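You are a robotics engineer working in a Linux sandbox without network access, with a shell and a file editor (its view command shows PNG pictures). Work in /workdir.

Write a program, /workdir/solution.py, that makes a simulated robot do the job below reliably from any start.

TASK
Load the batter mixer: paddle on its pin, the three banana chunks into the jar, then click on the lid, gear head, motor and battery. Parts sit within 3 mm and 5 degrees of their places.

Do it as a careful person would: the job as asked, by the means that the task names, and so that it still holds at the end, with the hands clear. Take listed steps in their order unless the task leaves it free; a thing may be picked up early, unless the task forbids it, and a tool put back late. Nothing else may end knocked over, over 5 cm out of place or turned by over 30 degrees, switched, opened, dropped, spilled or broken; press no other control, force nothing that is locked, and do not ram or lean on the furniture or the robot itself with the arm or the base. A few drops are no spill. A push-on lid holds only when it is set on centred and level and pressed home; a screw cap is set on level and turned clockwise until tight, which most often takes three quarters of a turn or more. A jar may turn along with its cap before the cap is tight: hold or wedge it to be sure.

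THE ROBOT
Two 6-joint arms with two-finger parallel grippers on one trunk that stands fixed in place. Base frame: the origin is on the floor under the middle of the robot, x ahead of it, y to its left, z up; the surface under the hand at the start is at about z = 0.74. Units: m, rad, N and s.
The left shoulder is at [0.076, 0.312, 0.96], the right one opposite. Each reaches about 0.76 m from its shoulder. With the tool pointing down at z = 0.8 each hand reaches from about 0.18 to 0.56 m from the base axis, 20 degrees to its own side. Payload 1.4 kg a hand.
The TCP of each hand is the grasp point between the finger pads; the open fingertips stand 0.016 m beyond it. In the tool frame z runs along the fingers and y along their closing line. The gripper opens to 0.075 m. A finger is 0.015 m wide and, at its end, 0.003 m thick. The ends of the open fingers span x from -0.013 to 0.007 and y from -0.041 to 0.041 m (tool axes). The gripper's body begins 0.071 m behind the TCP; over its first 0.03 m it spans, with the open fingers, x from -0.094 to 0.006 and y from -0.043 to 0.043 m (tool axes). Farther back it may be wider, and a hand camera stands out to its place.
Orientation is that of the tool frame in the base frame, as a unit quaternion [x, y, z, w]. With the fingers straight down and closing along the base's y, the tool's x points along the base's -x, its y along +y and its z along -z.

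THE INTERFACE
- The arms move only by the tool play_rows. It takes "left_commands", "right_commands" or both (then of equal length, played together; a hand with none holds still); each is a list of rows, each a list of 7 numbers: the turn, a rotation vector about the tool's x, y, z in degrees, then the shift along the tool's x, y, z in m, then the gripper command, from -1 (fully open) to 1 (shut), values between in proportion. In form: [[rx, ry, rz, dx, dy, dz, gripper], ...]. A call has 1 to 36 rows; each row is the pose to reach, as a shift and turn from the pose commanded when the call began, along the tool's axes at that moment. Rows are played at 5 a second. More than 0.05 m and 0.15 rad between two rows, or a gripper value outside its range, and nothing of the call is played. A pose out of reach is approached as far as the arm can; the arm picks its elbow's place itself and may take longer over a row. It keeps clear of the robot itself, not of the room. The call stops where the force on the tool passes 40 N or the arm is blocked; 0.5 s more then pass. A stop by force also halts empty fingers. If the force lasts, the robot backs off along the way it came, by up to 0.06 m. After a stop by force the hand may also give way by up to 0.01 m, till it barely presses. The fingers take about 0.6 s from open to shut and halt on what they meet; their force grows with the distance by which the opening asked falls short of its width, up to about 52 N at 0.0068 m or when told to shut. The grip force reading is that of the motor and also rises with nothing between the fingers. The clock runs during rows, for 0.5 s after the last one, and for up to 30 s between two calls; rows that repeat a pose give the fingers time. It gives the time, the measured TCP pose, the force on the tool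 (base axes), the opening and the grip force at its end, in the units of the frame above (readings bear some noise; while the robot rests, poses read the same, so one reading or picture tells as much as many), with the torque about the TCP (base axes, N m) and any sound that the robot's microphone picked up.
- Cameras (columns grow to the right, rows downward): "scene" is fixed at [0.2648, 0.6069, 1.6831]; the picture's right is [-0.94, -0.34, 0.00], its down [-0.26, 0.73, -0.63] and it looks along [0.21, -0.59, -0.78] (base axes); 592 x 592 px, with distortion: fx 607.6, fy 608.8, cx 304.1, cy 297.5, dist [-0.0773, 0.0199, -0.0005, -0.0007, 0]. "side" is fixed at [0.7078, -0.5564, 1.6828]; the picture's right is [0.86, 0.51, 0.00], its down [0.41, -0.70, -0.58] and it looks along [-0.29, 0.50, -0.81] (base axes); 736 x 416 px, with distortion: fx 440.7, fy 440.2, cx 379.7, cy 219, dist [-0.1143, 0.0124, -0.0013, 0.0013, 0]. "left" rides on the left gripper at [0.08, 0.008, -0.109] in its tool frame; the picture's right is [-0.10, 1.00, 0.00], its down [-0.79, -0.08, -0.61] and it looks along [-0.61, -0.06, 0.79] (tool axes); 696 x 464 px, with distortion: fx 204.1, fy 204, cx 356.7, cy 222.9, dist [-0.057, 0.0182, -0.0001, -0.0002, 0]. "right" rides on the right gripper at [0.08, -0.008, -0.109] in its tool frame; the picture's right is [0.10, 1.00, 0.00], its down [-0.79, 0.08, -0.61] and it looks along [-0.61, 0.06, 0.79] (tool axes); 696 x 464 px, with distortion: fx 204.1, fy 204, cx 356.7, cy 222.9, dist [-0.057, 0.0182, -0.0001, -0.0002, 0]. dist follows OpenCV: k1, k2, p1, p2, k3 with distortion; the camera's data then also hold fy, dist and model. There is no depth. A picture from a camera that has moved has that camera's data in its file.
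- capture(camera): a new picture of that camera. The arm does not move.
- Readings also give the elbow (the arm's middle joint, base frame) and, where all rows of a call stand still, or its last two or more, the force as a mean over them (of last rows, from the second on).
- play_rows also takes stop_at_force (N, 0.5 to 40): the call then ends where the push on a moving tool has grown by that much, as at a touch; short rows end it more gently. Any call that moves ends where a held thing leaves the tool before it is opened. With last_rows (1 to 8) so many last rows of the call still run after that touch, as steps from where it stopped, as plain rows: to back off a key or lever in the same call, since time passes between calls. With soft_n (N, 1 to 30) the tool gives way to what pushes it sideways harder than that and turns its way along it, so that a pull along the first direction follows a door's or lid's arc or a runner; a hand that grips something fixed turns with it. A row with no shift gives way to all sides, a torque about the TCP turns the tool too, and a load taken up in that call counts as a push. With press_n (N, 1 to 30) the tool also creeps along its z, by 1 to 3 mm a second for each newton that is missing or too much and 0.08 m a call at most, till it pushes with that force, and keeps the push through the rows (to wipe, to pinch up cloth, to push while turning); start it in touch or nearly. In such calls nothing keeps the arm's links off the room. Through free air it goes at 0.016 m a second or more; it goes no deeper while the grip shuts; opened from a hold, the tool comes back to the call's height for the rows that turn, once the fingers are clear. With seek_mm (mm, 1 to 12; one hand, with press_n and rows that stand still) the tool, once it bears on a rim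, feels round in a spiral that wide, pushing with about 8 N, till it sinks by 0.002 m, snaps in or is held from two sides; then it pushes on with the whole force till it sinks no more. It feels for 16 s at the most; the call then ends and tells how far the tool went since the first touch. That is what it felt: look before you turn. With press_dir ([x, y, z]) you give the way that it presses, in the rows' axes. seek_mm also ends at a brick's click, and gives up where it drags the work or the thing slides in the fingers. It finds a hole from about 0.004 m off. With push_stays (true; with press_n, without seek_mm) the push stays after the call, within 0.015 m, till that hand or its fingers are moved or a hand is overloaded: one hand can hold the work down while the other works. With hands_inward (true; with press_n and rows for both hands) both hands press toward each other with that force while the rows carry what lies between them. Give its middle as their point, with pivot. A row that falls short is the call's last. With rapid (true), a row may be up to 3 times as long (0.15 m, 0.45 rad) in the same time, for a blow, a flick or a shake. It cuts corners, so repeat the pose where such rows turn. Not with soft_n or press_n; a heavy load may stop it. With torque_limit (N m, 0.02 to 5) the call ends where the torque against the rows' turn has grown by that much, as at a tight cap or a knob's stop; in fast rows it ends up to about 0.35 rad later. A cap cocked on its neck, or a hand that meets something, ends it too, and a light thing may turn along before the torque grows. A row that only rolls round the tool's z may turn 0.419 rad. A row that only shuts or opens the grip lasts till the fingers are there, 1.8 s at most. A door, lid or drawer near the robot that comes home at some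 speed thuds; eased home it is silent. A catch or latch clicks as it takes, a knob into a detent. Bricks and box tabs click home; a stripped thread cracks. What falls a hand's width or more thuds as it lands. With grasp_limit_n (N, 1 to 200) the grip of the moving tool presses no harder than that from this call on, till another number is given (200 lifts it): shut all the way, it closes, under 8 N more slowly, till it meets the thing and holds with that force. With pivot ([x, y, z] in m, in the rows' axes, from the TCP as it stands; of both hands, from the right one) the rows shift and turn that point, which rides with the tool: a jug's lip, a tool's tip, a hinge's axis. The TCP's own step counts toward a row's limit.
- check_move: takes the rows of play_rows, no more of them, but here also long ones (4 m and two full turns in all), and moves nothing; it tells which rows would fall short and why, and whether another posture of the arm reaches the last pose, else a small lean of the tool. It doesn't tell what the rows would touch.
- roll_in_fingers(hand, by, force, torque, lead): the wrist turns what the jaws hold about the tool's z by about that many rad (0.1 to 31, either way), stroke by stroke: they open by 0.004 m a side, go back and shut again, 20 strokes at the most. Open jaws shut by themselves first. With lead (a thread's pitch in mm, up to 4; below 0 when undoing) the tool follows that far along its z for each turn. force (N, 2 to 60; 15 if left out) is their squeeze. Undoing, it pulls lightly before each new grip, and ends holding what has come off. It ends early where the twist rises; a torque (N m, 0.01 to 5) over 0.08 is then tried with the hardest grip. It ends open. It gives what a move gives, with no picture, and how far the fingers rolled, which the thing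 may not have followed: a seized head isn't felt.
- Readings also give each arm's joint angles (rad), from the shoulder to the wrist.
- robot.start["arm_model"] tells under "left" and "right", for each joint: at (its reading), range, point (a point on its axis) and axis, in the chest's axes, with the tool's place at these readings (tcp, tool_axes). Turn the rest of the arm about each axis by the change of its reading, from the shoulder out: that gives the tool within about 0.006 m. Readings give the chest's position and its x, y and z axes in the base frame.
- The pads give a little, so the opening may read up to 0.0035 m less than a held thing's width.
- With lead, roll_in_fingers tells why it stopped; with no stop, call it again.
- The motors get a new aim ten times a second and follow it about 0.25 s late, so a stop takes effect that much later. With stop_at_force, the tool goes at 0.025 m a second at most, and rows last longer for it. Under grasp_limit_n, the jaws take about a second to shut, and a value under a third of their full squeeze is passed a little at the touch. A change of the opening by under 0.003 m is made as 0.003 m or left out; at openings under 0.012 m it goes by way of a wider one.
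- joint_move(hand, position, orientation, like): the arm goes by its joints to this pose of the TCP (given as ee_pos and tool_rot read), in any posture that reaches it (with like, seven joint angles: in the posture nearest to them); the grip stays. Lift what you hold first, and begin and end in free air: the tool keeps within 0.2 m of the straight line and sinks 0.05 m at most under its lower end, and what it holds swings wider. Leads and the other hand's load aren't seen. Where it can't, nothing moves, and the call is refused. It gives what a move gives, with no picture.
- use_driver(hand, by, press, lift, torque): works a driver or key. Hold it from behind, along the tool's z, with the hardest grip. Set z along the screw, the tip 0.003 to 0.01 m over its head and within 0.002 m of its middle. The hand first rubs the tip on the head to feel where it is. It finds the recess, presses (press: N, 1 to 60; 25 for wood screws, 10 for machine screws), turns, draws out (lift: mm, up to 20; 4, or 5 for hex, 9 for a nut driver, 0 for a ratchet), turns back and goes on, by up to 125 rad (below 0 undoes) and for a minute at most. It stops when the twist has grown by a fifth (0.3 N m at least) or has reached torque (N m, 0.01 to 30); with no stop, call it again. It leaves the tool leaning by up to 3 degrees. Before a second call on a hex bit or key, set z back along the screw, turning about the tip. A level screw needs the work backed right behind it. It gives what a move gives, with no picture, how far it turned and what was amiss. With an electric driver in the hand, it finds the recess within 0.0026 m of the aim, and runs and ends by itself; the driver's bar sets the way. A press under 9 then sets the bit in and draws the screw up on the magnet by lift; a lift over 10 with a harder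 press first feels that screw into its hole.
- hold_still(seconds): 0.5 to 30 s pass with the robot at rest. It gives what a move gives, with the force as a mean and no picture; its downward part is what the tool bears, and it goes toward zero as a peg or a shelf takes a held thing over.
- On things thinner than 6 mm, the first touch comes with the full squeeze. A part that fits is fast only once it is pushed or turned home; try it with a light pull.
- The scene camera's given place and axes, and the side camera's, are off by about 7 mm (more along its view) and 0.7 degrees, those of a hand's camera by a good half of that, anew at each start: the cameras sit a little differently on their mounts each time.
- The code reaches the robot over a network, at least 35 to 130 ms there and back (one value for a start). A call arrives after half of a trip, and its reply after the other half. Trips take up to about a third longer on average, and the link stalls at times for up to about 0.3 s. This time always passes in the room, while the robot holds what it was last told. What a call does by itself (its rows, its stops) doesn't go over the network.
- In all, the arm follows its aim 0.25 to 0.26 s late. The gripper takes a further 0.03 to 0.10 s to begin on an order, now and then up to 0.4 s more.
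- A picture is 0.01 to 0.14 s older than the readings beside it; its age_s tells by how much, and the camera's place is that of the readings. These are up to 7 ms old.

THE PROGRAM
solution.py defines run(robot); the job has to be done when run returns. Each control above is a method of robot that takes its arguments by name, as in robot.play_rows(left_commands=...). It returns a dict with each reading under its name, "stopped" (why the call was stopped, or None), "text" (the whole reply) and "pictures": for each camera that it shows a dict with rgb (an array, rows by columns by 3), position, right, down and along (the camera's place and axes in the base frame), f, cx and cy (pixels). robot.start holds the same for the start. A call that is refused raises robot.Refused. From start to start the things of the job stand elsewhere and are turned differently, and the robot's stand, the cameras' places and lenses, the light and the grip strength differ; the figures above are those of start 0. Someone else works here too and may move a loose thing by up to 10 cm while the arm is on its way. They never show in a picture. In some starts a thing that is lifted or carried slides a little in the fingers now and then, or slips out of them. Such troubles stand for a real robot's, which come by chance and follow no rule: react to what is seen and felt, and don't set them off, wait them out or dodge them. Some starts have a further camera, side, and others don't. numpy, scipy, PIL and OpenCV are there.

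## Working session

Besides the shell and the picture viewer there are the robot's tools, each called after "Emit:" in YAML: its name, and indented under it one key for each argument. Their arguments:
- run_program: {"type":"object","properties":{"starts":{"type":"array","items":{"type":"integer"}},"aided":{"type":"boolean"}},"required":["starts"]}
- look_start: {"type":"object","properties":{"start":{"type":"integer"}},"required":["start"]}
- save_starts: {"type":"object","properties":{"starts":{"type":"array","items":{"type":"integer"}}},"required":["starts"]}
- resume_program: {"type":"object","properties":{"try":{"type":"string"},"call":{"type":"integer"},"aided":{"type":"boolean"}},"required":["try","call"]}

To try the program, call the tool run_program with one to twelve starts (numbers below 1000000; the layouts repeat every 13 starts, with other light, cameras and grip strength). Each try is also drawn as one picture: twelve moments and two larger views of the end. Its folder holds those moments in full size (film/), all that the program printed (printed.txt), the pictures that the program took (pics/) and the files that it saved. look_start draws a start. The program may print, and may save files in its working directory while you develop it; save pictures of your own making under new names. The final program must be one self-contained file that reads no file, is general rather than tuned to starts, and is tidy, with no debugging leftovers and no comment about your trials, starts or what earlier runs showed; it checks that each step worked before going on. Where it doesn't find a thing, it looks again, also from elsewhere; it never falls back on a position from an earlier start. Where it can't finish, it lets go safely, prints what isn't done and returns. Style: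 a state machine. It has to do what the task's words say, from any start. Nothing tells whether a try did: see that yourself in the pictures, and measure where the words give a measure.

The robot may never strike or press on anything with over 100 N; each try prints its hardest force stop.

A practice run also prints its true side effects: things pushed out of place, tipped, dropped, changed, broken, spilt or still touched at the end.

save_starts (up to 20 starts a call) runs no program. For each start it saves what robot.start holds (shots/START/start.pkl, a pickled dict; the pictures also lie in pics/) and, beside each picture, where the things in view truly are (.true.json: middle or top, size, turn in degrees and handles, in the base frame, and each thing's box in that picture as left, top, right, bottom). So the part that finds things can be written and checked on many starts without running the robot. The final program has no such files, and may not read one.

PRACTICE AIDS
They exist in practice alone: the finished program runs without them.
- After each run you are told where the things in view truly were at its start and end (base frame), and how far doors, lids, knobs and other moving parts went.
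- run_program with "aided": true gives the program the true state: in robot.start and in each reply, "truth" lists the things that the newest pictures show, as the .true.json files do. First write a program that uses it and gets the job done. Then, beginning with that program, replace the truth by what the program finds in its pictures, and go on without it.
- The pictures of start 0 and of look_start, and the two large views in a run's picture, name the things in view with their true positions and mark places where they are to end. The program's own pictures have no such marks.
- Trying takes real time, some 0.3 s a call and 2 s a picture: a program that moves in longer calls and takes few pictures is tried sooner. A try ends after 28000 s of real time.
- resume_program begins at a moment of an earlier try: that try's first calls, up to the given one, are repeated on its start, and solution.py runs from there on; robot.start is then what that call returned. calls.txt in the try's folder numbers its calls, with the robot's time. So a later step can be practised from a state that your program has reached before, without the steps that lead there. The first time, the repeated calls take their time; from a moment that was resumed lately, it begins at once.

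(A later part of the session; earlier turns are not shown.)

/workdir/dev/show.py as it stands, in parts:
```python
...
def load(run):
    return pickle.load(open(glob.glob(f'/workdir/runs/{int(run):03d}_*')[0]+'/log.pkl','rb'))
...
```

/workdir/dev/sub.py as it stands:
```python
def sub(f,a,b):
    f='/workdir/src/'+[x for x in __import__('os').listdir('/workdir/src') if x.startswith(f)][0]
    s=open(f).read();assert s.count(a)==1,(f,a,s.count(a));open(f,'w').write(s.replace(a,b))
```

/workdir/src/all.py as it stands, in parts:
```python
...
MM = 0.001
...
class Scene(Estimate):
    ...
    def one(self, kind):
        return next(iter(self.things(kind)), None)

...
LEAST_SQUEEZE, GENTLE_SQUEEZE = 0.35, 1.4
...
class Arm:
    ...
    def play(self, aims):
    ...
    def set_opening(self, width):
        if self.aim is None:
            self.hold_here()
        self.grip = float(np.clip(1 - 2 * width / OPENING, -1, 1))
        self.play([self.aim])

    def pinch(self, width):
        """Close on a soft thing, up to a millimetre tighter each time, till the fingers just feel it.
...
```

```bash
cd /workdir/dev; cat > /tmp/g1.py <<'E'
import pickle,glob,numpy as np
rows=[]
for f in sorted(glob.glob('/workdir/runs/0[34]*/calls.pkl')):
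    try: C=pickle.load(open(f,'rb'))
    except Exception as e: continue
    prev=None;lastask={}
    for c in C:
        k=c['k'];r=c['r']
        hs=[s for s in('left','right') if s+'_commands' in k]
        if hs and prev is not None:
            h=hs[0];cmd=k[h+'_commands'];ask=(1-cmd[-1][6])*37.5
            if len(cmd)==1 and c['n']==prev['n']+1 and ask>20 and abs(ask-lastask.get(h,75))>0.01 and prev['r'][h+'_grip_force']<10:
                rows.append((f.split('/')[3],c['n'],c['state'],prev['r'][h+'_grip_width']*1000,lastask.get(h,75),ask,r[h+'_grip_width']*1000,r[h+'_grip_force'],r['time']-prev['r']['time']))
            lastask[h]=ask
        prev=c
pickle.dump(rows,open('/tmp/g1.pkl','wb'))
print(len(rows))
P=[r for r in rows if r[5]<28.9 and r[3]>r[5]]
for r in sorted(P,key=lambda r:r[3]-r[5]): print('%s %d from %.1f (asked %.2f) ask %.2f step %.2f -> %.1f moved %.1f err %.2f g %.1f dt %.1f'%(r[0][:3]+r[0][9:],r[1],r[3],r[4],r[5],r[3]-r[5],r[6],r[3]-r[6],r[6]-r[5],r[7],r[8]))
E
python3 /tmp/g1.py | head -260
```

```text
895
041260 118 from 31.3 (asked 31.90) ask 28.65 step 2.65 -> 28.5 moved 2.8 err -0.15 g 0.6 dt 1.4
03721 140 from 31.4 (asked 31.90) ask 28.75 step 2.65 -> 28.7 moved 2.7 err -0.05 g 0.5 dt 0.8
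03724 134 from 31.4 (asked 31.90) ask 28.75 step 2.65 -> 28.6 moved 2.8 err -0.15 g 1.0 dt 0.8
03725 183 from 31.4 (asked 31.90) ask 28.75 step 2.65 -> 28.6 moved 2.8 err -0.15 g 0.3 dt 1.2
038261 74 from 31.4 (asked 31.90) ask 28.75 step 2.65 -> 28.5 moved 2.9 err -0.25 g 0.0 dt 1.3
038261 164 from 31.4 (asked 31.90) ask 28.75 step 2.65 -> 28.5 moved 2.9 err -0.25 g 0.3 dt 0.8
038266 154 from 31.4 (asked 31.90) ask 28.75 step 2.65 -> 28.5 moved 2.9 err -0.25 g 0.6 dt 0.8
041301 218 from 31.4 (asked 31.90) ask 28.75 step 2.65 -> 28.5 moved 2.9 err -0.25 g 0.1 dt 0.8
03440 95 from 31.5 (asked 32.00) ask 27.90 step 3.60 -> 27.9 moved 3.6 err -0.00 g 1.9 dt 0.8
037201 61 from 31.7 (asked 31.90) ask 28.05 step 3.65 -> 27.9 moved 3.8 err -0.15 g 1.2 dt 0.8
037201 64 from 30.8 (asked 31.05) ask 27.15 step 3.65 -> 27.5 moved 3.3 err 0.35 g 2.5 dt 1.2
037201 87 from 31.5 (asked 31.90) ask 27.85 step 3.65 -> 27.5 moved 4.0 err -0.35 g 0.8 dt 1.3
037201 90 from 30.6 (asked 30.85) ask 26.95 step 3.65 -> 26.8 moved 3.8 err -0.15 g 1.9 dt 0.8
037201 116 from 31.9 (asked 31.90) ask 28.25 step 3.65 -> 28.2 moved 3.7 err -0.05 g 2.2 dt 0.8
037202 69 from 31.9 (asked 31.90) ask 28.25 step 3.65 -> 28.1 moved 3.8 err -0.15 g 1.7 dt 0.8
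037202 96 from 32.0 (asked 31.90) ask 28.35 step 3.65 -> 28.3 moved 3.7 err -0.05 g 1.1 dt 1.3
037202 99 from 31.1 (asked 31.35) ask 27.45 step 3.65 -> 27.5 moved 3.6 err 0.05 g 1.5 dt 1.3
037202 127 from 31.5 (asked 31.90) ask 27.85 step 3.65 -> 27.7 moved 3.8 err -0.15 g 1.2 dt 1.3
037203 133 from 32.0 (asked 31.90) ask 28.35 step 3.65 -> 28.1 moved 3.9 err -0.25 g 0.3 dt 0.8
037203 136 from 31.0 (asked 31.35) ask 27.35 step 3.65 -> 27.1 moved 3.9 err -0.25 g 1.4 dt 1.3
037203 139 from 30.4 (asked 30.35) ask 26.75 step 3.65 -> 25.7 moved 4.7 err -1.05 g 5.7 dt 1.3
037203 161 from 31.7 (asked 31.90) ask 28.05 step 3.65 -> 28.1 moved 3.6 err 0.05 g 1.4 dt 1.3
037203 164 from 31.0 (asked 31.05) ask 27.35 step 3.65 -> 26.1 moved 4.9 err -1.25 g 4.8 dt 0.8
037203 185 from 32.3 (asked 31.90) ask 28.65 step 3.65 -> 28.4 moved 3.9 err -0.25 g 0.7 dt 0.8
037203 188 from 31.4 (asked 31.65) ask 27.75 step 3.65 -> 27.7 moved 3.7 err -0.05 g 2.1 dt 1.0
037204 81 from 31.6 (asked 31.90) ask 27.95 step 3.65 -> 27.5 moved 4.1 err -0.45 g 0.3 dt 1.2
037204 111 from 32.1 (asked 31.90) ask 28.45 step 3.65 -> 28.1 moved 4.0 err -0.35 g 1.1 dt 1.2
037204 114 from 31.3 (asked 31.45) ask 27.65 step 3.65 -> 27.5 moved 3.8 err -0.15 g 2.4 dt 1.2
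037204 133 from 31.6 (asked 31.90) ask 27.95 step 3.65 -> 27.8 moved 3.8 err -0.15 g 1.2 dt 1.3
037204 136 from 30.8 (asked 30.95) ask 27.15 step 3.65 -> 27.3 moved 3.5 err 0.15 g 3.0 dt 1.3
037205 92 from 32.0 (asked 31.90) ask 28.35 step 3.65 -> 27.9 moved 4.1 err -0.45 g 0.1 dt 1.2
037205 98 from 30.2 (asked 30.25) ask 26.55 step 3.65 -> 26.7 moved 3.5 err 0.15 g 2.5 dt 1.7
037205 125 from 31.7 (asked 31.90) ask 28.05 step 3.65 -> 27.9 moved 3.8 err -0.15 g 1.2 dt 1.2
037205 158 from 31.5 (asked 31.55) ask 27.85 step 3.65 -> 27.7 moved 3.8 err -0.15 g 1.7 dt 0.7
037206 63 from 31.9 (asked 31.90) ask 28.25 step 3.65 -> 28.1 moved 3.8 err -0.15 g 0.9 dt 0.8
037206 66 from 31.1 (asked 31.25) ask 27.45 step 3.65 -> 27.5 moved 3.6 err 0.05 g 2.1 dt 1.5
037206 93 from 31.5 (asked 31.90) ask 27.85 step 3.65 -> 27.7 moved 3.8 err -0.15 g 1.6 dt 0.8
037206 120 from 32.1 (asked 31.90) ask 28.45 step 3.65 -> 28.1 moved 4.0 err -0.35 g 1.0 dt 0.8
037206 123 from 31.3 (asked 31.45) ask 27.65 step 3.65 -> 27.5 moved 3.8 err -0.15 g 2.3 dt 1.3
037207 79 from 31.8 (asked 31.90) ask 28.15 step 3.65 -> 28.1 moved 3.7 err -0.05 g 1.5 dt 1.4
037207 103 from 31.8 (asked 31.90) ask 28.15 step 3.65 -> 28.1 moved 3.7 err -0.05 g 0.7 dt 1.3
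037207 106 from 31.1 (asked 31.15) ask 27.45 step 3.65 -> 27.4 moved 3.7 err -0.05 g 1.8 dt 0.8
037207 131 from 31.4 (asked 30.95) ask 27.75 step 3.65 -> 27.8 moved 3.6 err 0.05 g 1.0 dt 1.4
037208 111 from 32.1 (asked 31.90) ask 28.45 step 3.65 -> 28.2 moved 3.9 err -0.25 g 0.8 dt 1.3
037208 114 from 31.2 (asked 31.45) ask 27.55 step 3.65 -> 27.3 moved 3.9 err -0.25 g 1.6 dt 1.3
037208 138 from 31.5 (asked 31.90) ask 27.85 step 3.65 -> 27.6 moved 3.9 err -0.25 g 1.8 dt 1.4
037208 162 from 31.8 (asked 31.90) ask 28.15 step 3.65 -> 28.2 moved 3.6 err 0.05 g 1.5 dt 1.3
037209 63 from 31.7 (asked 31.90) ask 28.05 step 3.65 -> 27.8 moved 3.9 err -0.25 g 0.8 dt 0.8
037209 69 from 30.2 (asked 30.25) ask 26.55 step 3.65 -> 26.5 moved 3.7 err -0.05 g 2.8 dt 1.6
037209 93 from 31.7 (asked 31.90) ask 28.05 step 3.65 -> 27.8 moved 3.9 err -0.25 g 2.2 dt 0.8
037209 115 from 32.0 (asked 31.90) ask 28.35 step 3.65 -> 28.1 moved 3.9 err -0.25 g 1.3 dt 1.3
03721 85 from 32.0 (asked 31.90) ask 28.35 step 3.65 -> 28.1 moved 3.9 err -0.25 g 1.8 dt 1.4
03721 109 from 32.0 (asked 31.90) ask 28.35 step 3.65 -> 28.1 moved 3.9 err -0.25 g 1.4 dt 0.8
03721 112 from 31.0 (asked 31.35) ask 27.35 step 3.65 -> 27.4 moved 3.6 err 0.05 g 2.4 dt 1.0
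03721 143 from 31.7 (asked 31.75) ask 28.05 step 3.65 -> 28.1 moved 3.6 err 0.05 g 1.8 dt 0.8
03724 85 from 31.9 (asked 31.90) ask 28.25 step 3.65 -> 28.0 moved 3.9 err -0.25 g 1.8 dt 1.3
03724 109 from 31.9 (asked 31.90) ask 28.25 step 3.65 -> 28.0 moved 3.9 err -0.25 g 0.2 dt 1.3
03724 112 from 31.1 (asked 31.25) ask 27.45 step 3.65 -> 27.4 moved 3.7 err -0.05 g 1.8 dt 0.9
03724 137 from 31.4 (asked 31.75) ask 27.75 step 3.65 -> 28.0 moved 3.4 err 0.25 g 2.4 dt 1.1
03725 140 from 31.8 (asked 31.90) ask 28.15 step 3.65 -> 28.1 moved 3.7 err -0.05 g 1.9 dt 0.8
03725 164 from 31.2 (asked 31.55) ask 27.55 step 3.65 -> 27.5 moved 3.7 err -0.05 g 1.8 dt 1.3
03725 186 from 31.4 (asked 31.75) ask 27.75 step 3.65 -> 27.8 moved 3.6 err 0.05 g 1.2 dt 1.3
038261 77 from 31.4 (asked 31.75) ask 27.75 step 3.65 -> 27.8 moved 3.6 err 0.05 g 1.5 dt 0.8
038261 115 from 31.8 (asked 31.90) ask 28.15 step 3.65 -> 28.1 moved 3.7 err -0.05 g 1.6 dt 1.4
038261 141 from 31.4 (asked 31.55) ask 27.75 step 3.65 -> 27.8 moved 3.6 err 0.05 g 2.0 dt 1.3
038261 167 from 31.4 (asked 31.75) ask 27.75 step 3.65 -> 27.8 moved 3.6 err 0.05 g 1.3 dt 1.4
038262 77 from 31.9 (asked 31.90) ask 28.25 step 3.65 -> 28.1 moved 3.8 err -0.15 g 0.0 dt 1.3
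038262 80 from 31.2 (asked 31.25) ask 27.55 step 3.65 -> 27.4 moved 3.8 err -0.15 g 1.6 dt 0.8
038262 83 from 30.4 (asked 30.55) ask 26.75 step 3.65 -> 27.0 moved 3.4 err 0.25 g 2.6 dt 1.7
038262 105 from 31.9 (asked 31.90) ask 28.25 step 3.65 -> 28.1 moved 3.8 err -0.15 g 1.8 dt 1.3
038262 132 from 31.9 (asked 31.90) ask 28.25 step 3.65 -> 28.1 moved 3.8 err -0.15 g 0.7 dt 0.8
038262 135 from 31.2 (asked 31.25) ask 27.55 step 3.65 -> 27.7 moved 3.5 err 0.15 g 2.1 dt 1.3
038263 108 from 31.5 (asked 31.90) ask 27.85 step 3.65 -> 27.9 moved 3.6 err 0.05 g 1.4 dt 0.8
038263 111 from 30.8 (asked 30.85) ask 27.15 step 3.65 -> 27.4 moved 3.4 err 0.25 g 2.8 dt 1.7
038263 134 from 32.3 (asked 31.90) ask 28.65 step 3.65 -> 28.2 moved 4.1 err -0.45 g 0.0 dt 0.7
038263 137 from 31.3 (asked 31.65) ask 27.65 step 3.65 -> 27.5 moved 3.8 err -0.15 g 0.5 dt 0.8
038263 140 from 30.4 (asked 30.65) ask 26.75 step 3.65 -> 26.9 moved 3.5 err 0.15 g 1.9 dt 1.2
038263 159 from 31.8 (asked 31.90) ask 28.15 step 3.65 -> 27.9 moved 3.9 err -0.25 g 1.2 dt 0.8
038264 113 from 32.0 (asked 31.90) ask 28.35 step 3.65 -> 28.0 moved 4.0 err -0.35 g 0.5 dt 1.2
038264 116 from 31.0 (asked 31.35) ask 27.35 step 3.65 -> 27.2 moved 3.8 err -0.15 g 1.7 dt 1.2
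038264 146 from 31.6 (asked 31.55) ask 27.95 step 3.65 -> 26.8 moved 4.8 err -1.15 g 6.0 dt 1.3
038264 169 from 31.8 (asked 31.90) ask 28.15 step 3.65 -> 28.0 moved 3.8 err -0.15 g 1.7 dt 0.8
038264 191 from 32.0 (asked 31.90) ask 28.35 step 3.65 -> 28.0 moved 4.0 err -0.35 g 0.1 dt 0.8
038264 194 from 31.0 (asked 31.35) ask 27.35 step 3.65 -> 27.2 moved 3.8 err -0.15 g 0.9 dt 1.3
038264 197 from 30.2 (asked 30.35) ask 26.55 step 3.65 -> 26.8 moved 3.4 err 0.25 g 2.7 dt 1.0
038265 74 from 32.0 (asked 31.90) ask 28.35 step 3.65 -> 28.2 moved 3.8 err -0.15 g 2.2 dt 0.8
038265 113 from 32.3 (asked 31.90) ask 28.65 step 3.65 -> 28.2 moved 4.1 err -0.45 g 0.4 dt 1.3
038265 116 from 31.4 (asked 31.65) ask 27.75 step 3.65 -> 27.5 moved 3.9 err -0.25 g 2.4 dt 1.3
038265 144 from 31.7 (asked 31.90) ask 28.05 step 3.65 -> 27.8 moved 3.9 err -0.25 g 1.4 dt 1.3
038266 102 from 31.7 (asked 31.90) ask 28.05 step 3.65 -> 28.2 moved 3.5 err 0.15 g 1.6 dt 1.3
038266 130 from 32.0 (asked 31.90) ask 28.35 step 3.65 -> 28.2 moved 3.8 err -0.15 g 1.0 dt 1.3
038266 133 from 31.4 (asked 31.35) ask 27.75 step 3.65 -> 26.6 moved 4.8 err -1.15 g 4.7 dt 1.3
038266 157 from 31.7 (asked 31.75) ask 28.05 step 3.65 -> 27.8 moved 3.9 err -0.25 g 1.4 dt 0.8
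038267 69 from 31.8 (asked 31.90) ask 28.15 step 3.65 -> 28.1 moved 3.7 err -0.05 g 1.8 dt 1.3
038267 98 from 32.1 (asked 31.90) ask 28.45 step 3.65 -> 28.2 moved 3.9 err -0.25 g 1.0 dt 1.3
038267 101 from 31.2 (asked 31.45) ask 27.55 step 3.65 -> 27.5 moved 3.7 err -0.05 g 1.8 dt 1.3
038267 130 from 31.5 (asked 31.90) ask 27.85 step 3.65 -> 27.8 moved 3.7 err -0.05 g 1.8 dt 1.3
038267 156 from 31.8 (asked 31.90) ask 28.15 step 3.65 -> 27.8 moved 4.0 err -0.35 g 0.0 dt 1.3
038267 159 from 30.8 (asked 31.15) ask 27.15 step 3.65 -> 26.9 moved 3.9 err -0.25 g 1.3 dt 0.8
038267 162 from 30.0 (asked 30.15) ask 26.35 step 3.65 -> 26.5 moved 3.5 err 0.15 g 2.6 dt 1.0
038269 95 from 31.9 (asked 31.90) ask 28.25 step 3.65 -> 28.1 moved 3.8 err -0.15 g 1.0 dt 1.3
038269 98 from 31.2 (asked 31.25) ask 27.55 step 3.65 -> 27.4 moved 3.8 err -0.15 g 1.4 dt 1.3
038269 121 from 31.5 (asked 31.90) ask 27.85 step 3.65 -> 27.7 moved 3.8 err -0.15 g 2.1 dt 1.3
038269 139 from 31.9 (asked 31.90) ask 28.25 step 3.65 -> 28.1 moved 3.8 err -0.15 g 1.1 dt 1.4
038269 142 from 31.2 (asked 31.25) ask 27.55 step 3.65 -> 26.2 moved 5.0 err -1.35 g 5.6 dt 0.8
038270 76 from 31.9 (asked 31.90) ask 28.25 step 3.65 -> 27.9 moved 4.0 err -0.35 g 0.3 dt 1.2
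038270 79 from 31.1 (asked 31.25) ask 27.45 step 3.65 -> 27.3 moved 3.8 err -0.15 g 1.8 dt 0.8
038270 112 from 32.3 (asked 31.90) ask 28.65 step 3.65 -> 28.3 moved 4.0 err -0.35 g 1.0 dt 1.2
038270 115 from 31.5 (asked 31.65) ask 27.85 step 3.65 -> 27.7 moved 3.8 err -0.15 g 2.2 dt 0.7
038270 141 from 31.7 (asked 31.90) ask 28.05 step 3.65 -> 27.9 moved 3.8 err -0.15 g 1.7 dt 1.3
038270 168 from 31.9 (asked 31.90) ask 28.25 step 3.65 -> 28.1 moved 3.8 err -0.15 g 0.8 dt 1.3
038270 171 from 31.3 (asked 31.25) ask 27.65 step 3.65 -> 27.5 moved 3.8 err -0.15 g 2.0 dt 0.8
038270 201 from 31.5 (asked 31.90) ask 27.85 step 3.65 -> 27.7 moved 3.8 err -0.15 g 1.5 dt 1.2
038271 355 from 31.7 (asked 31.90) ask 28.05 step 3.65 -> 27.8 moved 3.9 err -0.25 g 0.1 dt 0.8
038271 361 from 29.9 (asked 30.05) ask 26.25 step 3.65 -> 26.5 moved 3.4 err 0.25 g 2.4 dt 1.3
038271 389 from 31.5 (asked 31.90) ask 27.85 step 3.65 -> 27.8 moved 3.7 err -0.05 g 1.4 dt 1.3
038271 422 from 31.2 (asked 31.55) ask 27.55 step 3.65 -> 27.8 moved 3.4 err 0.25 g 2.3 dt 1.0
038279 117 from 31.8 (asked 31.90) ask 28.15 step 3.65 -> 28.0 moved 3.8 err -0.15 g 1.5 dt 0.8
038279 120 from 31.1 (asked 31.15) ask 27.45 step 3.65 -> 27.3 moved 3.8 err -0.15 g 1.8 dt 1.5
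038279 140 from 31.5 (asked 31.90) ask 27.85 step 3.65 -> 27.6 moved 3.9 err -0.25 g 1.5 dt 1.4
038279 168 from 31.8 (asked 31.90) ask 28.15 step 3.65 -> 28.0 moved 3.8 err -0.15 g 1.5 dt 1.3
038279 171 from 31.1 (asked 31.15) ask 27.45 step 3.65 -> 27.6 moved 3.5 err 0.15 g 2.7 dt 1.6
041260 88 from 31.9 (asked 31.90) ask 28.25 step 3.65 -> 28.1 moved 3.8 err -0.15 g 0.7 dt 0.8
041260 91 from 31.0 (asked 31.25) ask 27.35 step 3.65 -> 27.4 moved 3.6 err 0.05 g 1.4 dt 0.8
041260 121 from 31.5 (asked 31.65) ask 27.85 step 3.65 -> 27.9 moved 3.6 err 0.05 g 1.8 dt 1.3
041260 143 from 31.9 (asked 31.90) ask 28.25 step 3.65 -> 28.1 moved 3.8 err -0.15 g 1.2 dt 1.3
041260 146 from 31.0 (asked 31.25) ask 27.35 step 3.65 -> 27.4 moved 3.6 err 0.05 g 1.5 dt 1.0
041270 70 from 31.9 (asked 31.90) ask 28.25 step 3.65 -> 28.1 moved 3.8 err -0.15 g 0.5 dt 0.7
041270 73 from 31.1 (asked 31.25) ask 27.45 step 3.65 -> 27.3 moved 3.8 err -0.15 g 1.4 dt 1.4
041270 100 from 31.5 (asked 31.90) ask 27.85 step 3.65 -> 27.7 moved 3.8 err -0.15 g 1.5 dt 1.2
041270 127 from 31.7 (asked 31.90) ask 28.05 step 3.65 -> 27.7 moved 4.0 err -0.35 g 0.1 dt 0.8
041301 221 from 31.4 (asked 31.75) ask 27.75 step 3.65 -> 27.8 moved 3.6 err 0.05 g 0.5 dt 1.2
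041301 254 from 31.8 (asked 31.90) ask 28.15 step 3.65 -> 28.1 moved 3.7 err -0.05 g 1.2 dt 0.8
041301 257 from 31.4 (asked 31.15) ask 27.75 step 3.65 -> 27.8 moved 3.6 err 0.05 g 2.4 dt 1.2
041301 280 from 31.8 (asked 31.90) ask 28.15 step 3.65 -> 28.1 moved 3.7 err -0.05 g 0.9 dt 0.8
041301 283 from 31.1 (asked 31.15) ask 27.45 step 3.65 -> 27.4 moved 3.7 err -0.05 g 2.9 dt 1.0
041305 97 from 31.8 (asked 31.90) ask 28.15 step 3.65 -> 28.0 moved 3.8 err -0.15 g 1.6 dt 1.2
041305 145 from 31.5 (asked 31.90) ask 27.85 step 3.65 -> 27.6 moved 3.9 err -0.25 g 0.8 dt 1.2
041305 148 from 30.4 (asked 30.85) ask 26.75 step 3.65 -> 27.3 moved 3.1 err 0.55 g 0.0 dt 1.3
041305 154 from 29.0 (asked 29.45) ask 25.35 step 3.65 -> 25.2 moved 3.8 err -0.15 g 0.1 dt 1.2
041305 157 from 28.3 (asked 28.35) ask 24.65 step 3.65 -> 24.1 moved 4.2 err -0.55 g 0.1 dt 1.3
041305 160 from 27.3 (asked 27.65) ask 23.65 step 3.65 -> 23.1 moved 4.2 err -0.55 g 0.2 dt 0.8
041305 216 from 31.1 (asked 31.55) ask 27.45 step 3.65 -> 27.3 moved 3.8 err -0.15 g 0.1 dt 1.2
041305 222 from 29.0 (asked 29.45) ask 25.35 step 3.65 -> 25.2 moved 3.8 err -0.15 g 0.1 dt 1.3
041305 225 from 28.3 (asked 28.35) ask 24.65 step 3.65 -> 24.5 moved 3.8 err -0.15 g 0.3 dt 0.7
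041305 228 from 27.3 (asked 27.65) ask 23.65 step 3.65 -> 23.8 moved 3.5 err 0.15 g 2.0 dt 1.2
041311 136 from 32.0 (asked 31.90) ask 28.35 step 3.65 -> 28.2 moved 3.8 err -0.15 g 1.5 dt 1.3
041311 167 from 31.3 (asked 31.55) ask 27.65 step 3.65 -> 27.6 moved 3.7 err -0.05 g 1.3 dt 0.8
041311 190 from 31.6 (asked 31.90) ask 27.95 step 3.65 -> 27.9 moved 3.7 err -0.05 g 1.4 dt 1.4
037204 84 from 30.5 (asked 30.95) ask 26.85 step 3.65 -> 27.0 moved 3.5 err 0.15 g 2.4 dt 0.8
037205 95 from 30.9 (asked 31.35) ask 27.25 step 3.65 -> 27.2 moved 3.7 err -0.05 g 1.4 dt 1.3
037205 128 from 30.9 (asked 31.05) ask 27.25 step 3.65 -> 27.3 moved 3.6 err 0.05 g 2.7 dt 1.0
037205 155 from 32.2 (asked 31.90) ask 28.55 step 3.65 -> 28.3 moved 3.9 err -0.25 g 0.3 dt 1.3
037206 96 from 30.7 (asked 30.85) ask 27.05 step 3.65 -> 27.1 moved 3.6 err 0.05 g 2.4 dt 0.8
037207 134 from 30.7 (asked 30.75) ask 27.05 step 3.65 -> 27.0 moved 3.7 err -0.05 g 2.6 dt 1.3
037209 66 from 30.9 (asked 31.05) ask 27.25 step 3.65 -> 27.0 moved 3.9 err -0.25 g 1.4 dt 0.8
037209 118 from 30.9 (asked 31.35) ask 27.25 step 3.65 -> 27.3 moved 3.6 err 0.05 g 1.9 dt 1.5
03725 161 from 32.2 (asked 31.90) ask 28.55 step 3.65 -> 28.2 moved 4.0 err -0.35 g 0.9 dt 1.3
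038261 80 from 30.7 (asked 30.75) ask 27.05 step 3.65 -> 27.0 moved 3.7 err -0.05 g 1.4 dt 1.4
038261 138 from 32.2 (asked 31.90) ask 28.55 step 3.65 -> 28.1 moved 4.1 err -0.45 g 0.3 dt 0.8
038261 170 from 30.7 (asked 30.75) ask 27.05 step 3.65 -> 27.4 moved 3.3 err 0.35 g 2.3 dt 0.8
038263 162 from 30.9 (asked 31.15) ask 27.25 step 3.65 -> 27.4 moved 3.5 err 0.15 g 2.1 dt 1.0
038264 143 from 32.2 (asked 31.90) ask 28.55 step 3.65 -> 28.4 moved 3.8 err -0.15 g 0.9 dt 1.3
038271 358 from 30.7 (asked 31.05) ask 27.05 step 3.65 -> 27.0 moved 3.7 err -0.05 g 0.7 dt 0.8
038271 392 from 30.7 (asked 30.85) ask 27.05 step 3.65 -> 27.3 moved 3.4 err 0.25 g 3.2 dt 1.0
038271 419 from 32.2 (asked 31.90) ask 28.55 step 3.65 -> 28.3 moved 3.9 err -0.25 g 1.3 dt 0.8
041270 130 from 30.7 (asked 31.05) ask 27.05 step 3.65 -> 27.1 moved 3.6 err 0.05 g 2.1 dt 1.4
041301 224 from 30.7 (asked 30.75) ask 27.05 step 3.65 -> 27.0 moved 3.7 err -0.05 g 2.1 dt 0.9
041305 118 from 32.2 (asked 31.90) ask 28.55 step 3.65 -> 29.0 moved 3.2 err 0.45 g 0.1 dt 1.3
041305 151 from 30.1 (asked 29.75) ask 26.45 step 3.65 -> 26.2 moved 3.9 err -0.25 g 0.0 dt 1.2
041305 213 from 32.2 (asked 31.90) ask 28.55 step 3.65 -> 28.3 moved 3.9 err -0.25 g 0.0 dt 1.2
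041305 219 from 30.1 (asked 30.45) ask 26.45 step 3.65 -> 26.2 moved 3.9 err -0.25 g 0.1 dt 0.8
041311 164 from 32.2 (asked 31.90) ask 28.55 step 3.65 -> 28.3 moved 3.9 err -0.25 g 0.8 dt 1.4
0302 77 from 31.9 (asked 32.00) ask 27.30 step 4.60 -> 27.3 moved 4.6 err 0.00 g 1.0 dt 1.0
0302 79 from 31.2 (asked 30.90) ask 26.60 step 4.60 -> 26.6 moved 4.6 err -0.00 g 2.3 dt 1.7
0302 108 from 31.7 (asked 32.00) ask 27.10 step 4.60 -> 27.5 moved 4.2 err 0.40 g 3.4 dt 0.8
0302 130 from 32.3 (asked 32.00) ask 27.70 step 4.60 -> 27.7 moved 4.6 err -0.00 g 1.7 dt 0.9
0303 65 from 31.7 (asked 32.00) ask 27.10 step 4.60 -> 27.4 moved 4.3 err 0.30 g 3.8 dt 0.8
0303 94 from 32.3 (asked 32.00) ask 27.70 step 4.60 -> 27.5 moved 4.8 err -0.20 g 1.3 dt 1.0
0303 96 from 31.4 (asked 31.30) ask 26.80 step 4.60 -> 26.9 moved 4.5 err 0.10 g 2.3 dt 1.6
0303 130 from 31.9 (asked 32.00) ask 27.30 step 4.60 -> 27.4 moved 4.5 err 0.10 g 3.0 dt 1.0
0304 62 from 32.0 (asked 32.00) ask 27.40 step 4.60 -> 27.4 moved 4.6 err 0.00 g 2.4 dt 1.7
0304 111 from 32.3 (asked 32.00) ask 27.70 step 4.60 -> 27.5 moved 4.8 err -0.20 g 2.1 dt 0.8
0305 74 from 31.9 (asked 32.00) ask 27.30 step 4.60 -> 27.4 moved 4.5 err 0.10 g 2.4 dt 1.1
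0305 134 from 31.4 (asked 31.20) ask 26.80 step 4.60 -> 26.9 moved 4.5 err 0.10 g 3.0 dt 0.8
0306 97 from 32.0 (asked 32.00) ask 27.40 step 4.60 -> 26.5 moved 5.5 err -0.90 g 5.9 dt 1.4
0306 119 from 31.6 (asked 32.00) ask 27.00 step 4.60 -> 27.3 moved 4.3 err 0.30 g 2.8 dt 1.2
0307 158 from 31.6 (asked 32.00) ask 27.00 step 4.60 -> 27.3 moved 4.3 err 0.30 g 3.6 dt 0.9
0307 205 from 31.3 (asked 31.20) ask 26.70 step 4.60 -> 26.7 moved 4.6 err 0.00 g 2.3 dt 1.0
0330 69 from 31.9 (asked 32.00) ask 27.30 step 4.60 -> 27.3 moved 4.6 err 0.00 g 1.3 dt 0.7
0330 71 from 31.3 (asked 30.90) ask 26.70 step 4.60 -> 26.7 moved 4.6 err 0.00 g 2.4 dt 1.6
0330 100 from 31.9 (asked 32.00) ask 27.30 step 4.60 -> 27.3 moved 4.6 err 0.00 g 3.5 dt 1.0
03310 72 from 31.9 (asked 32.00) ask 27.30 step 4.60 -> 25.9 moved 6.0 err -1.40 g 5.3 dt 1.0
03310 89 from 31.9 (asked 32.00) ask 27.30 step 4.60 -> 27.3 moved 4.6 err 0.00 g 2.3 dt 1.5
03310 93 from 31.3 (asked 30.90) ask 26.70 step 4.60 -> 26.7 moved 4.6 err 0.00 g 2.9 dt 1.5
03310 120 from 31.9 (asked 32.00) ask 27.30 step 4.60 -> 27.3 moved 4.6 err 0.00 g 2.0 dt 0.8
03310 122 from 31.3 (asked 30.90) ask 26.70 step 4.60 -> 27.0 moved 4.3 err 0.30 g 3.2 dt 1.2
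03311 74 from 31.9 (asked 32.00) ask 27.30 step 4.60 -> 27.4 moved 4.5 err 0.10 g 3.0 dt 1.5
03311 99 from 32.0 (asked 32.00) ask 27.40 step 4.60 -> 27.2 moved 4.8 err -0.20 g 1.5 dt 1.0
03311 101 from 31.2 (asked 31.00) ask 26.60 step 4.60 -> 26.7 moved 4.5 err 0.10 g 2.9 dt 1.5
03311 123 from 31.7 (asked 32.00) ask 27.10 step 4.60 -> 27.2 moved 4.5 err 0.10 g 2.7 dt 1.1
03312 120 from 31.7 (asked 32.00) ask 27.10 step 4.60 -> 27.3 moved 4.4 err 0.20 g 3.7 dt 0.8
03312 164 from 32.0 (asked 32.00) ask 27.40 step 4.60 -> 27.6 moved 4.4 err 0.20 g 2.1 dt 0.7
0334 75 from 32.0 (asked 32.00) ask 27.40 step 4.60 -> 27.4 moved 4.6 err 0.00 g 2.6 dt 1.6
0334 134 from 32.0 (asked 32.00) ask 27.40 step 4.60 -> 27.4 moved 4.6 err 0.00 g 2.7 dt 0.9
0335 66 from 31.9 (asked 32.00) ask 27.30 step 4.60 -> 27.4 moved 4.5 err 0.10 g 3.1 dt 1.3
0335 144 from 30.8 (asked 30.50) ask 26.20 step 4.60 -> 26.3 moved 4.5 err 0.10 g 3.1 dt 1.0
0338 85 from 31.6 (asked 32.00) ask 27.00 step 4.60 -> 27.3 moved 4.3 err 0.30 g 3.7 dt 0.8
0338 106 from 32.1 (asked 32.00) ask 27.50 step 4.60 -> 28.1 moved 4.0 err 0.60 g 0.0 dt 0.9
0338 108 from 31.1 (asked 31.10) ask 26.50 step 4.60 -> 26.5 moved 4.6 err 0.00 g 2.3 dt 1.0
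0339 69 from 32.1 (asked 32.00) ask 27.50 step 4.60 -> 26.5 moved 5.6 err -1.00 g 6.0 dt 1.2
0339 115 from 32.1 (asked 32.00) ask 27.50 step 4.60 -> 27.4 moved 4.7 err -0.10 g 2.3 dt 0.9
03415 94 from 32.0 (asked 32.00) ask 27.40 step 4.60 -> 27.2 moved 4.8 err -0.20 g 1.6 dt 1.0
03415 96 from 31.4 (asked 31.00) ask 26.80 step 4.60 -> 26.9 moved 4.5 err 0.10 g 2.9 dt 1.6
03415 119 from 31.7 (asked 32.00) ask 27.10 step 4.60 -> 27.5 moved 4.2 err 0.40 g 3.4 dt 0.8
03416 68 from 31.9 (asked 32.00) ask 27.30 step 4.60 -> 26.5 moved 5.4 err -0.80 g 5.5 dt 1.2
03416 94 from 30.8 (asked 30.50) ask 26.20 step 4.60 -> 26.3 moved 4.5 err 0.10 g 3.0 dt 1.2
03416 118 from 31.5 (asked 31.20) ask 26.90 step 4.60 -> 26.8 moved 4.7 err -0.10 g 1.4 dt 0.7
03416 120 from 30.8 (asked 30.50) ask 26.20 step 4.60 -> 26.3 moved 4.5 err 0.10 g 2.8 dt 1.0
03419 65 from 31.6 (asked 32.00) ask 27.00 step 4.60 -> 27.3 moved 4.3 err 0.30 g 2.8 dt 0.8
03419 115 from 31.6 (asked 32.00) ask 27.00 step 4.60 -> 27.3 moved 4.3 err 0.30 g 2.7 dt 1.2
03420 79 from 31.9 (asked 32.00) ask 27.30 step 4.60 -> 26.4 moved 5.5 err -0.90 g 6.2 dt 1.2
03420 110 from 31.3 (asked 31.20) ask 26.70 step 4.60 -> 26.7 moved 4.6 err 0.00 g 1.6 dt 0.9
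03420 138 from 31.6 (asked 31.20) ask 27.00 step 4.60 -> 26.4 moved 5.2 err -0.60 g 6.7 dt 1.4
03422 95 from 31.9 (asked 32.00) ask 27.30 step 4.60 -> 27.3 moved 4.6 err 0.00 g 2.4 dt 1.6
03422 121 from 32.3 (asked 32.00) ask 27.70 step 4.60 -> 27.7 moved 4.6 err -0.00 g 2.9 dt 0.9
03422 144 from 31.7 (asked 32.00) ask 27.10 step 4.60 -> 27.3 moved 4.4 err 0.20 g 3.3 dt 1.0
03423 127 from 32.0 (asked 32.00) ask 27.40 step 4.60 -> 27.4 moved 4.6 err 0.00 g 1.7 dt 0.8
03423 129 from 31.4 (asked 31.00) ask 26.80 step 4.60 -> 26.9 moved 4.5 err 0.10 g 2.8 dt 1.0
03423 157 from 31.8 (asked 32.00) ask 27.20 step 4.60 -> 27.4 moved 4.4 err 0.20 g 2.7 dt 1.2
03423 179 from 32.3 (asked 32.00) ask 27.70 step 4.60 -> 27.5 moved 4.8 err -0.20 g 1.6 dt 1.0
03423 181 from 31.7 (asked 31.30) ask 27.10 step 4.60 -> 27.2 moved 4.5 err 0.10 g 3.2 dt 1.0
03424 68 from 31.9 (asked 32.00) ask 27.30 step 4.60 -> 27.2 moved 4.7 err -0.10 g 1.9 dt 0.9
03424 70 from 31.1 (asked 30.90) ask 26.50 step 4.60 -> 26.9 moved 4.2 err 0.40 g 3.3 dt 1.0
03424 94 from 31.9 (asked 32.00) ask 27.30 step 4.60 -> 27.4 moved 4.5 err 0.10 g 2.5 dt 1.6
03424 157 from 31.6 (asked 32.00) ask 27.00 step 4.60 -> 26.6 moved 5.0 err -0.40 g 0.8 dt 1.0
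03425 65 from 31.8 (asked 32.00) ask 27.20 step 4.60 -> 27.2 moved 4.6 err -0.00 g 2.0 dt 0.8
03425 67 from 31.2 (asked 30.80) ask 26.60 step 4.60 -> 26.8 moved 4.4 err 0.20 g 3.9 dt 0.9
03425 85 from 31.8 (asked 32.00) ask 27.20 step 4.60 -> 27.2 moved 4.6 err -0.00 g 2.7 dt 0.9
03426 89 from 31.8 (asked 32.00) ask 27.20 step 4.60 -> 27.4 moved 4.4 err 0.20 g 2.2 dt 1.1
03426 111 from 31.4 (asked 31.20) ask 26.80 step 4.60 -> 27.0 moved 4.4 err 0.20 g 2.5 dt 0.9
03432 57 from 31.8 (asked 32.00) ask 27.20 step 4.60 -> 27.5 moved 4.3 err 0.30 g 3.1 dt 0.8
03440 62 from 31.9 (asked 32.00) ask 27.30 step 4.60 -> 27.2 moved 4.7 err -0.10 g 1.0 dt 1.0
03440 64 from 31.2 (asked 30.90) ask 26.60 step 4.60 -> 26.6 moved 4.6 err -0.00 g 2.4 dt 1.0
03440 97 from 31.9 (asked 31.50) ask 27.30 step 4.60 -> 27.4 moved 4.5 err 0.10 g 3.5 dt 1.4
0306 153 from 32.4 (asked 32.00) ask 27.80 step 4.60 -> 26.5 moved 5.9 err -1.30 g 5.8 dt 1.2
0338 137 from 32.4 (asked 32.00) ask 27.80 step 4.60 -> 27.8 moved 4.6 err 0.00 g 2.4 dt 1.6
03420 112 from 30.7 (asked 30.30) ask 26.10 step 4.60 -> 26.4 moved 4.3 err 0.30 g 2.9 dt 1.0
03424 159 from 30.5 (asked 30.60) ask 25.90 step 4.60 -> 25.8 moved 4.7 err -0.10 g 1.6 dt 1.0
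0305 132 from 32.2 (asked 32.00) ask 27.60 step 4.60 -> 27.4 moved 4.8 err -0.20 g 1.8 dt 1.1
0307 203 from 32.2 (asked 32.00) ask 27.60 step 4.60 -> 27.3 moved 4.9 err -0.30 g 0.9 dt 0.9
03416 116 from 32.2 (asked 32.00) ask 27.60 step 4.60 -> 27.6 moved 4.6 err 0.00 g 0.5 dt 1.0
03419 89 from 32.2 (asked 32.00) ask 27.60 step 4.60 -> 27.6 moved 4.6 err 0.00 g 2.5 dt 0.9
03420 108 from 32.2 (asked 32.00) ask 27.60 step 4.60 -> 27.3 moved 4.9 err -0.30 g 0.3 dt 1.0
03420 136 from 32.2 (asked 32.00) ask 27.60 step 4.60 -> 27.6 moved 4.6 err 0.00 g 1.5 dt 0.8
03425 107 from 32.2 (asked 32.00) ask 27.60 step 4.60 -> 27.7 moved 4.5 err 0.10 g 3.0 dt 1.5
03426 109 from 32.2 (asked 32.00) ask 27.60 step 4.60 -> 27.8 moved 4.4 err 0.20 g 1.2 dt 0.9
03426 135 from 32.2 (asked 32.00) ask 27.60 step 4.60 -> 27.4 moved 4.8 err -0.20 g 2.6 dt 0.8
037207 128 from 32.6 (asked 31.90) ask 27.95 step 4.65 -> 28.5 moved 4.1 err 0.55 g 0.3 dt 1.0
```

```bash
cd /workdir/dev; cat > /tmp/e.py <<'E'
from sub import sub
sub('p4','''        """Close on a soft thing, up to a millimetre tighter each time, till the fingers just feel it.

        The jaws go by whole millimetres and add a long step if they end short, so a little less is asked of them.
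        """
        for _ in range(6):
            self.set_opening(width + 4.5 * MM)
            width = self.width - np.floor((self.width - width) / MM) * MM
            self.set_opening(width + 0.35 * MM)
            first = self.squeeze
            self.set_opening(width + 0.35 * MM)
            if (first + self.squeeze) / 2 > GENTLE_SQUEEZE:
                break
            width -= 1.15 * MM
''','''        """Close on a soft thing, a millimetre tighter each time, till the fingers just feel it.

        Jaws that end short add a whole further step, so each touch asks a little less than their shortest one.
        """
        for _ in range(6):
            self.set_opening(width + JAW_STEP + 4 * MM)
            self.set_opening(width + JAW_STEP)
            self.set_opening(self.width - JAW_STEP + 0.4 * MM)
            first = self.squeeze
            self.play([self.aim])
            if (first + self.squeeze) / 2 > GENTLE_SQUEEZE:
                break
            width = self.width - 1.1 * MM
''')
sub('p4','LEAST_SQUEEZE, GENTLE_SQUEEZE = 0.35, 1.4','LEAST_SQUEEZE, GENTLE_SQUEEZE, JAW_STEP = 0.35, 1.4, 3 * MM')
sub('p6','arm.pinch(width - 0.6 * MM)','arm.pinch(width - 0.3 * MM)')
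E
PYTHONPATH=. python3 /tmp/e.py; cd ..; grep -v "^   #" runs/041_start300/log.txt | cut -c1-170 | head -230
```

```text
== survey paddle #0 t=0 real=0
  pic0 #5 left 
  pic1 #6 right 
     find jar 0.68 e[ 1.5 -1.3  0.5] tl0/0
     jar ok 0.68 e[ 1.3 -1.2  0.5] tl0/0 
     jar ok 0.65 e[ 1.1 -0.3  0.5] tl0/0 
     find saucer 0.64 e[-6.3  1.2 -0.2] tl0/0
     board [0.522, -0.012] 0.1 [([0.519, -0.013, 0.762], -91.0)]
     find lid 0.82 e[ 7.2  1.6 -0.3] tl0/0
     find motor 0.82 e[5.6 5.1 0.2] tl90/90
     find battery 0.95 e[13.7  4.3 -0.8] tl1/0
     find gear head 0.79 e[13.7  2.7  1. ] tl3/0
     find paddle 0.70 e[-1.7  2.4 -0.4] tl0/0
     find banana chunk 0.80 e[-2.   0.8 -1.5] tl0/0
     find banana chunk 0.69 e[-3.9  2.1 -0.6] tl0/0
     find banana chunk 0.69 e[-3.   2.1 -0.2] tl0/0
== choose paddle #6 t=7 real=33
== approach paddle #6 t=7 real=33
     pick left c0.0 th40 sk0 h60 staged=False q[ 14.2  26.4 119.9  -6.6  89.4  -0.6]
  pic2 #9 left 
     jar ok 0.60 e[3.3 3.7 0.4] tl0/0 
     find paddle 0.66 e[-4.6  5.4  0.5] tl0/0
     pick left c0.0 th40 sk0 h60 staged=False q[ 14.1  25.7 120.8  -6.5  89.9  -0.2]
== grasp paddle #9 t=22 real=51
     settle 4 calls [-0.6 -0.4 -1.6] lag [ 0.  -0.2 -0.1  1.  -0.1 -0.1]
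  pic3 #15 left 
     paddle ok 0.71 e[-3.6  5.1  0.3] tl0/0 
     settle 0 calls [-0.1 -0.4 -0.7] lag [ 0.5  1.1 -1.1  1.   0.7  0.3]
  pic4 #17 left 
     paddle ok 0.74 e[-2.7  4.2  0.4] tl0/0 
     settle 2 calls [ 0.4 -0.5 -1.4] lag [ 0.1 -0.2  1.1 -1.7 -0.7 -0.1]
  pic5 #20 left 
     paddle ok 0.75 e[-3.8  4.5  0.4] tl0/0 
  pic6 #23 left 
     hold q0.73 slid 1.4mm 1.2deg w14.6 
  FAULT slip paddle
== carry paddle #23 t=38 real=76
   hold_still 0.1
  !!  practice slip
== recover paddle #27 t=46 real=90
  pic7 #31 left 
  pic8 #32 right 
     jar ok 0.67 e[2.2 5.5 0.2] tl0/0 
     jar ok 0.67 e[2.3 5.5 0.2] tl0/0 
     find paddle None
  pic9 #33 left 
     jar FAIL 0.35 e[2.4 5.7 0.3] tl0/0 
     saucer FAIL 0.21 e[-5.8  5.  -0.2] tl0/0 
     banana chunk FAIL 0.45 e[-4.2  3.9 -0.3] tl0/0 
     find banana chunk 0.82 e[-0.6  3.3 -0.1] tl0/0
     banana chunk FAIL 0.34 e[-6.2  5.  -0.5] tl1/0 
     banana chunk FAIL 0.42 e[-6.1  5.1  0.2] tl0/0 
     find paddle 0.53 e[ 5.4 42.2 -4.8] tl89/122
== choose paddle #33 t=51 real=118
== approach paddle #33 t=51 real=118
     pick left c18.6 th-59 sk23 h71 staged=True q[  8.6  64.8  64.9  17.   49.1 -85.1]
  pic10 #36 left 
     jar ok 0.65 e[1.5 6.1 0.3] tl0/0 
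     find paddle None
     find paddle None
  !!  the paddle is not where it was
== recover paddle #36 t=72 real=143
  pic11 #39 left 
  pic12 #40 right 
     jar ok 0.64 e[1.4 6.1 0.2] tl0/0 
     jar ok 0.67 e[1.4 6.1 0.2] tl0/0 
     banana chunk FAIL 0.42 e[-1.8  3.4 -0.1] tl0/0 
     find banana chunk 0.81 e[-4.7  3.9 -1.4] tl1/0
     find paddle None
  pic13 #41 left 
     jar ok 0.53 e[1.3 6.  0.3] tl0/0 
     saucer FAIL 0.38 e[-6.7  5.5 -0.2] tl0/0 
     banana chunk FAIL 0.34 e[-6.8  5.5 -0.4] tl0/0 
     banana chunk FAIL 0.45 e[-6.7  5.6  0.2] tl0/0 
     find paddle None
  pic14 #42 right 
     jar ok 0.65 e[1.4 6.  0.3] tl0/0 
     find paddle 0.51 e[  25.9 -131.8   -4.3] tl92/122
== choose paddle #42 t=84 real=179
== approach paddle #42 t=84 real=179
     pick right c11.5 th-70 sk-25 h65 staged=True q[ 20.3  70.5  47.9  24.9  80.8 -46.1]
  pic15 #46 right 
     jar ok 0.65 e[1.8 6.5 0.3] tl0/0 
     find paddle None
     find paddle None
  !!  the paddle is not where it was
== recover paddle #46 t=106 real=198
  pic16 #49 right 
  pic17 #50 left 
     jar ok 0.66 e[1.5 6.3 0.3] tl0/0 
     jar ok 0.68 e[1.5 6.3 0.3] tl0/0 
     find paddle None
  pic18 #51 left 
     jar ok 0.65 e[1.4 6.1 0.3] tl0/0 
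     find paddle None
  pic19 #52 right 
     jar ok 0.48 e[1.2 6.1 0.4] tl0/0 
     lid FAIL 0.38 e[7.5 3.9 0.1] tl0/0 
     find lid 0.81 e[9.5 5.7 0.5] tl1/0
     battery FAIL 0.33 e[11.2  7.  -0.5] tl1/0 
     gear head FAIL 0.21 e[11.6  5.3  0.2] tl2/0 
     find paddle None
  pic20 #54 left 
     jar ok 0.61 e[1.  6.6 0.2] tl0/0 
     find paddle 0.55 e[-185.1  196.9   -5.2] tl91/122
== choose paddle #54 t=134 real=244
== approach paddle #54 t=134 real=244
     pick left c10.1 th85 sk27 h65 staged=True q[ 12.9  51.4  80.3  52.   94.4 -49.8]
  pic21 #57 left 
     find paddle None
     find paddle None
     paddle FAIL 0.21 e[-186.5  198.5   -5.2] tl91/122 
  !!  the paddle is not where it was
== recover paddle #57 t=144 real=259
  pic22 #60 left 
  pic23 #61 right 
     jar ok 0.65 e[-0.7  8.8  0.2] tl0/0 
     jar ok 0.68 e[-0.7  8.7  0.2] tl0/0 
     find paddle 0.51 e[ -12.4 -197.8   -5.1] tl89/122
     paddle FAIL 0.31 e[ -12.4 -197.8   -5.1] tl89/122 
== choose paddle #61 t=154 real=277
== approach paddle #61 t=154 real=277
     pick right c20.9 th-60 sk27 h64 staged=True q[ 19.6  66.6  50.7  37.7  93.4 -16.8]
  pic24 #64 right 
     jar ok 0.70 e[-0.3  9.1  0.3] tl0/0 
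     banana chunk FAIL 0.35 e[-8.7  7.   0.2] tl1/0 
     find paddle None
     find paddle None
     pick right c20.9 th-60 sk27 h64 staged=True q[ 19.6  66.4  51.3  37.   93.6 -16.2]
== grasp paddle #64 t=170 real=300
     settle 12 calls [-2.5 -1.8 -3.2] lag [-0.1  0.1  1.   1.8 -0.   0. ]
  pic25 #78 right 
  !!  the paddle is not between the fingers
== recover paddle #78 t=190 real=347
  pic26 #81 right 
  pic27 #82 left 
     jar ok 0.67 e[-0.9  8.7  0.4] tl0/0 
     jar ok 0.68 e[-0.9  8.8  0.4] tl0/0 
     paddle FAIL 0.46 e[ -11.4 -198.6   -5.5] tl89/122 
     find paddle None
     find paddle None
     find paddle 0.52 e[  -1.1 -262.9   51.5] tl25/122
     paddle FAIL 0.50 e[  -1.1 -262.9   51.5] tl25/122 
     paddle FAIL 0.14 e[  -1.1 -262.9   51.5] tl25/122 
== choose paddle #82 t=197 real=366
== approach paddle #82 t=197 real=366
     pick right c0.4 th60 sk0 h64 staged=False q[10.3 56.5 58.5 29.5 89.8  1.4]
  pic28 #85 right 
     jar ok 0.63 e[-0.9  8.5  0.4] tl0/0 
     battery FAIL 0.14 e[10.4  9.1 -0. ] tl1/0 
     find battery 0.92 e[13.1 11.2  0.4] tl1/0
     find paddle None
     find paddle None
     paddle FAIL 0.11 e[  -1.3 -263.2   51.4] tl25/122 
  !!  the paddle is not where it was
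== recover paddle #85 t=210 real=382
  pic29 #88 right 
  pic30 #89 left 
     jar ok 0.68 e[-1.2  8.3  0.4] tl0/0 
     jar ok 0.67 e[-1.2  8.3  0.4] tl0/0 
     find paddle 0.56 e[ -12.8 -197.6   -5.1] tl89/122
     paddle FAIL 0.30 e[ -12.5 -197.7   -5.1] tl89/122 
== choose paddle #89 t=219 real=400
== approach paddle #89 t=219 real=400
     pick right c20.2 th-60 sk27 h64 staged=True q[ 19.4  65.6  52.7  36.3  92.  -19.5]
  pic31 #92 right 
     jar ok 0.73 e[-1.3  8.5  0.5] tl0/0 
     banana chunk FAIL 0.37 e[-9.6  6.4  0. ] tl1/0 
     find paddle None
     find paddle None
     pick right c19.7 th-60 sk27 h64 staged=True q[ 19.4  65.5  53.1  36.   92.3 -19. ]
== grasp paddle #92 t=234 real=425
     settle 12 calls [-2.   0.1 -3. ] lag [-0.   0.4  1.7 -0.3 -1.3  0. ]
  pic32 #106 right 
  !!  the paddle is not between the fingers
== recover paddle #106 t=255 real=470
  pic33 #109 right 
  pic34 #110 left 
     jar ok 0.68 e[-1.6  8.3  0.5] tl0/0 
     jar ok 0.71 e[-1.6  8.3  0.5] tl0/0 
     motor FAIL 0.30 e[13.8 21.2 -0.9] tl90/90 
     find motor 0.83 e[ 3.7 10.4 -0.8] tl90/90
     paddle FAIL 0.31 e[ -12.4 -198.    -5.1] tl89/122 
     find paddle 0.50 e[ -20.1 -209.4   -2.8] tl90/122
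== choose paddle #110 t=261 real=485
== approach paddle #110 t=261 real=485
     pick right c16.2 th-65 sk27 h63 staged=True q[ 19.1  67.6  47.5  43.5  94.1 -17.4]
  pic35 #113 right 
     jar ok 0.68 e[-1.4  8.8  0.5] tl0/0 
     find paddle None
     find paddle 0.51 e[  47.4 -186.   -19.2] tl89/122
== approach paddle #113 t=272 real=504
     pick none
  !!  no way to take up the paddle
== recover paddle #113 t=272 real=506
  pic36 #116 right 
  pic37 #117 left 
     jar ok 0.70 e[-1.4  9.1  0.5] tl0/0 
     jar ok 0.69 e[-1.4  9.1  0.5] tl0/0 
     find paddle None
  pic38 #118 left 
     jar ok 0.70 e[-1.3  9.3  0.6] tl0/0 
     find paddle None
  pic39 #119 right 
     jar ok 0.62 e[-1.4  9.2  0.6] tl0/0 
     gear head FAIL 0.46 e[11.6  7.9  0.7] tl2/0 
     find paddle None
  pic40 #121 left 
     jar ok 0.65 e[-1.4  9.3  0.5] tl0/0 
     find paddle None
  pic41 #124 right 
     jar ok 0.66 e[-1.7  9.7  0.5] tl0/0 
     find paddle None
  pic42 #127 left 
     find paddle 0.56 e[  7.1 209.2  36.3] tl36/122
== choose paddle #127 t=316 real=575
== approach paddle #127 t=316 real=575
     pick left c4.4 th70 sk-0 h64 staged=False q[ 2.4 59.8 55.6 30.7 89.6 -3.1]
  pic43 #130 left 
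     find paddle None
     find paddle None
     paddle FAIL 0.29 e[  6.8 209.2  36.5] tl36/122 
  !!  the paddle is not where it was
== give_up paddle #130 t=327 real=595
```

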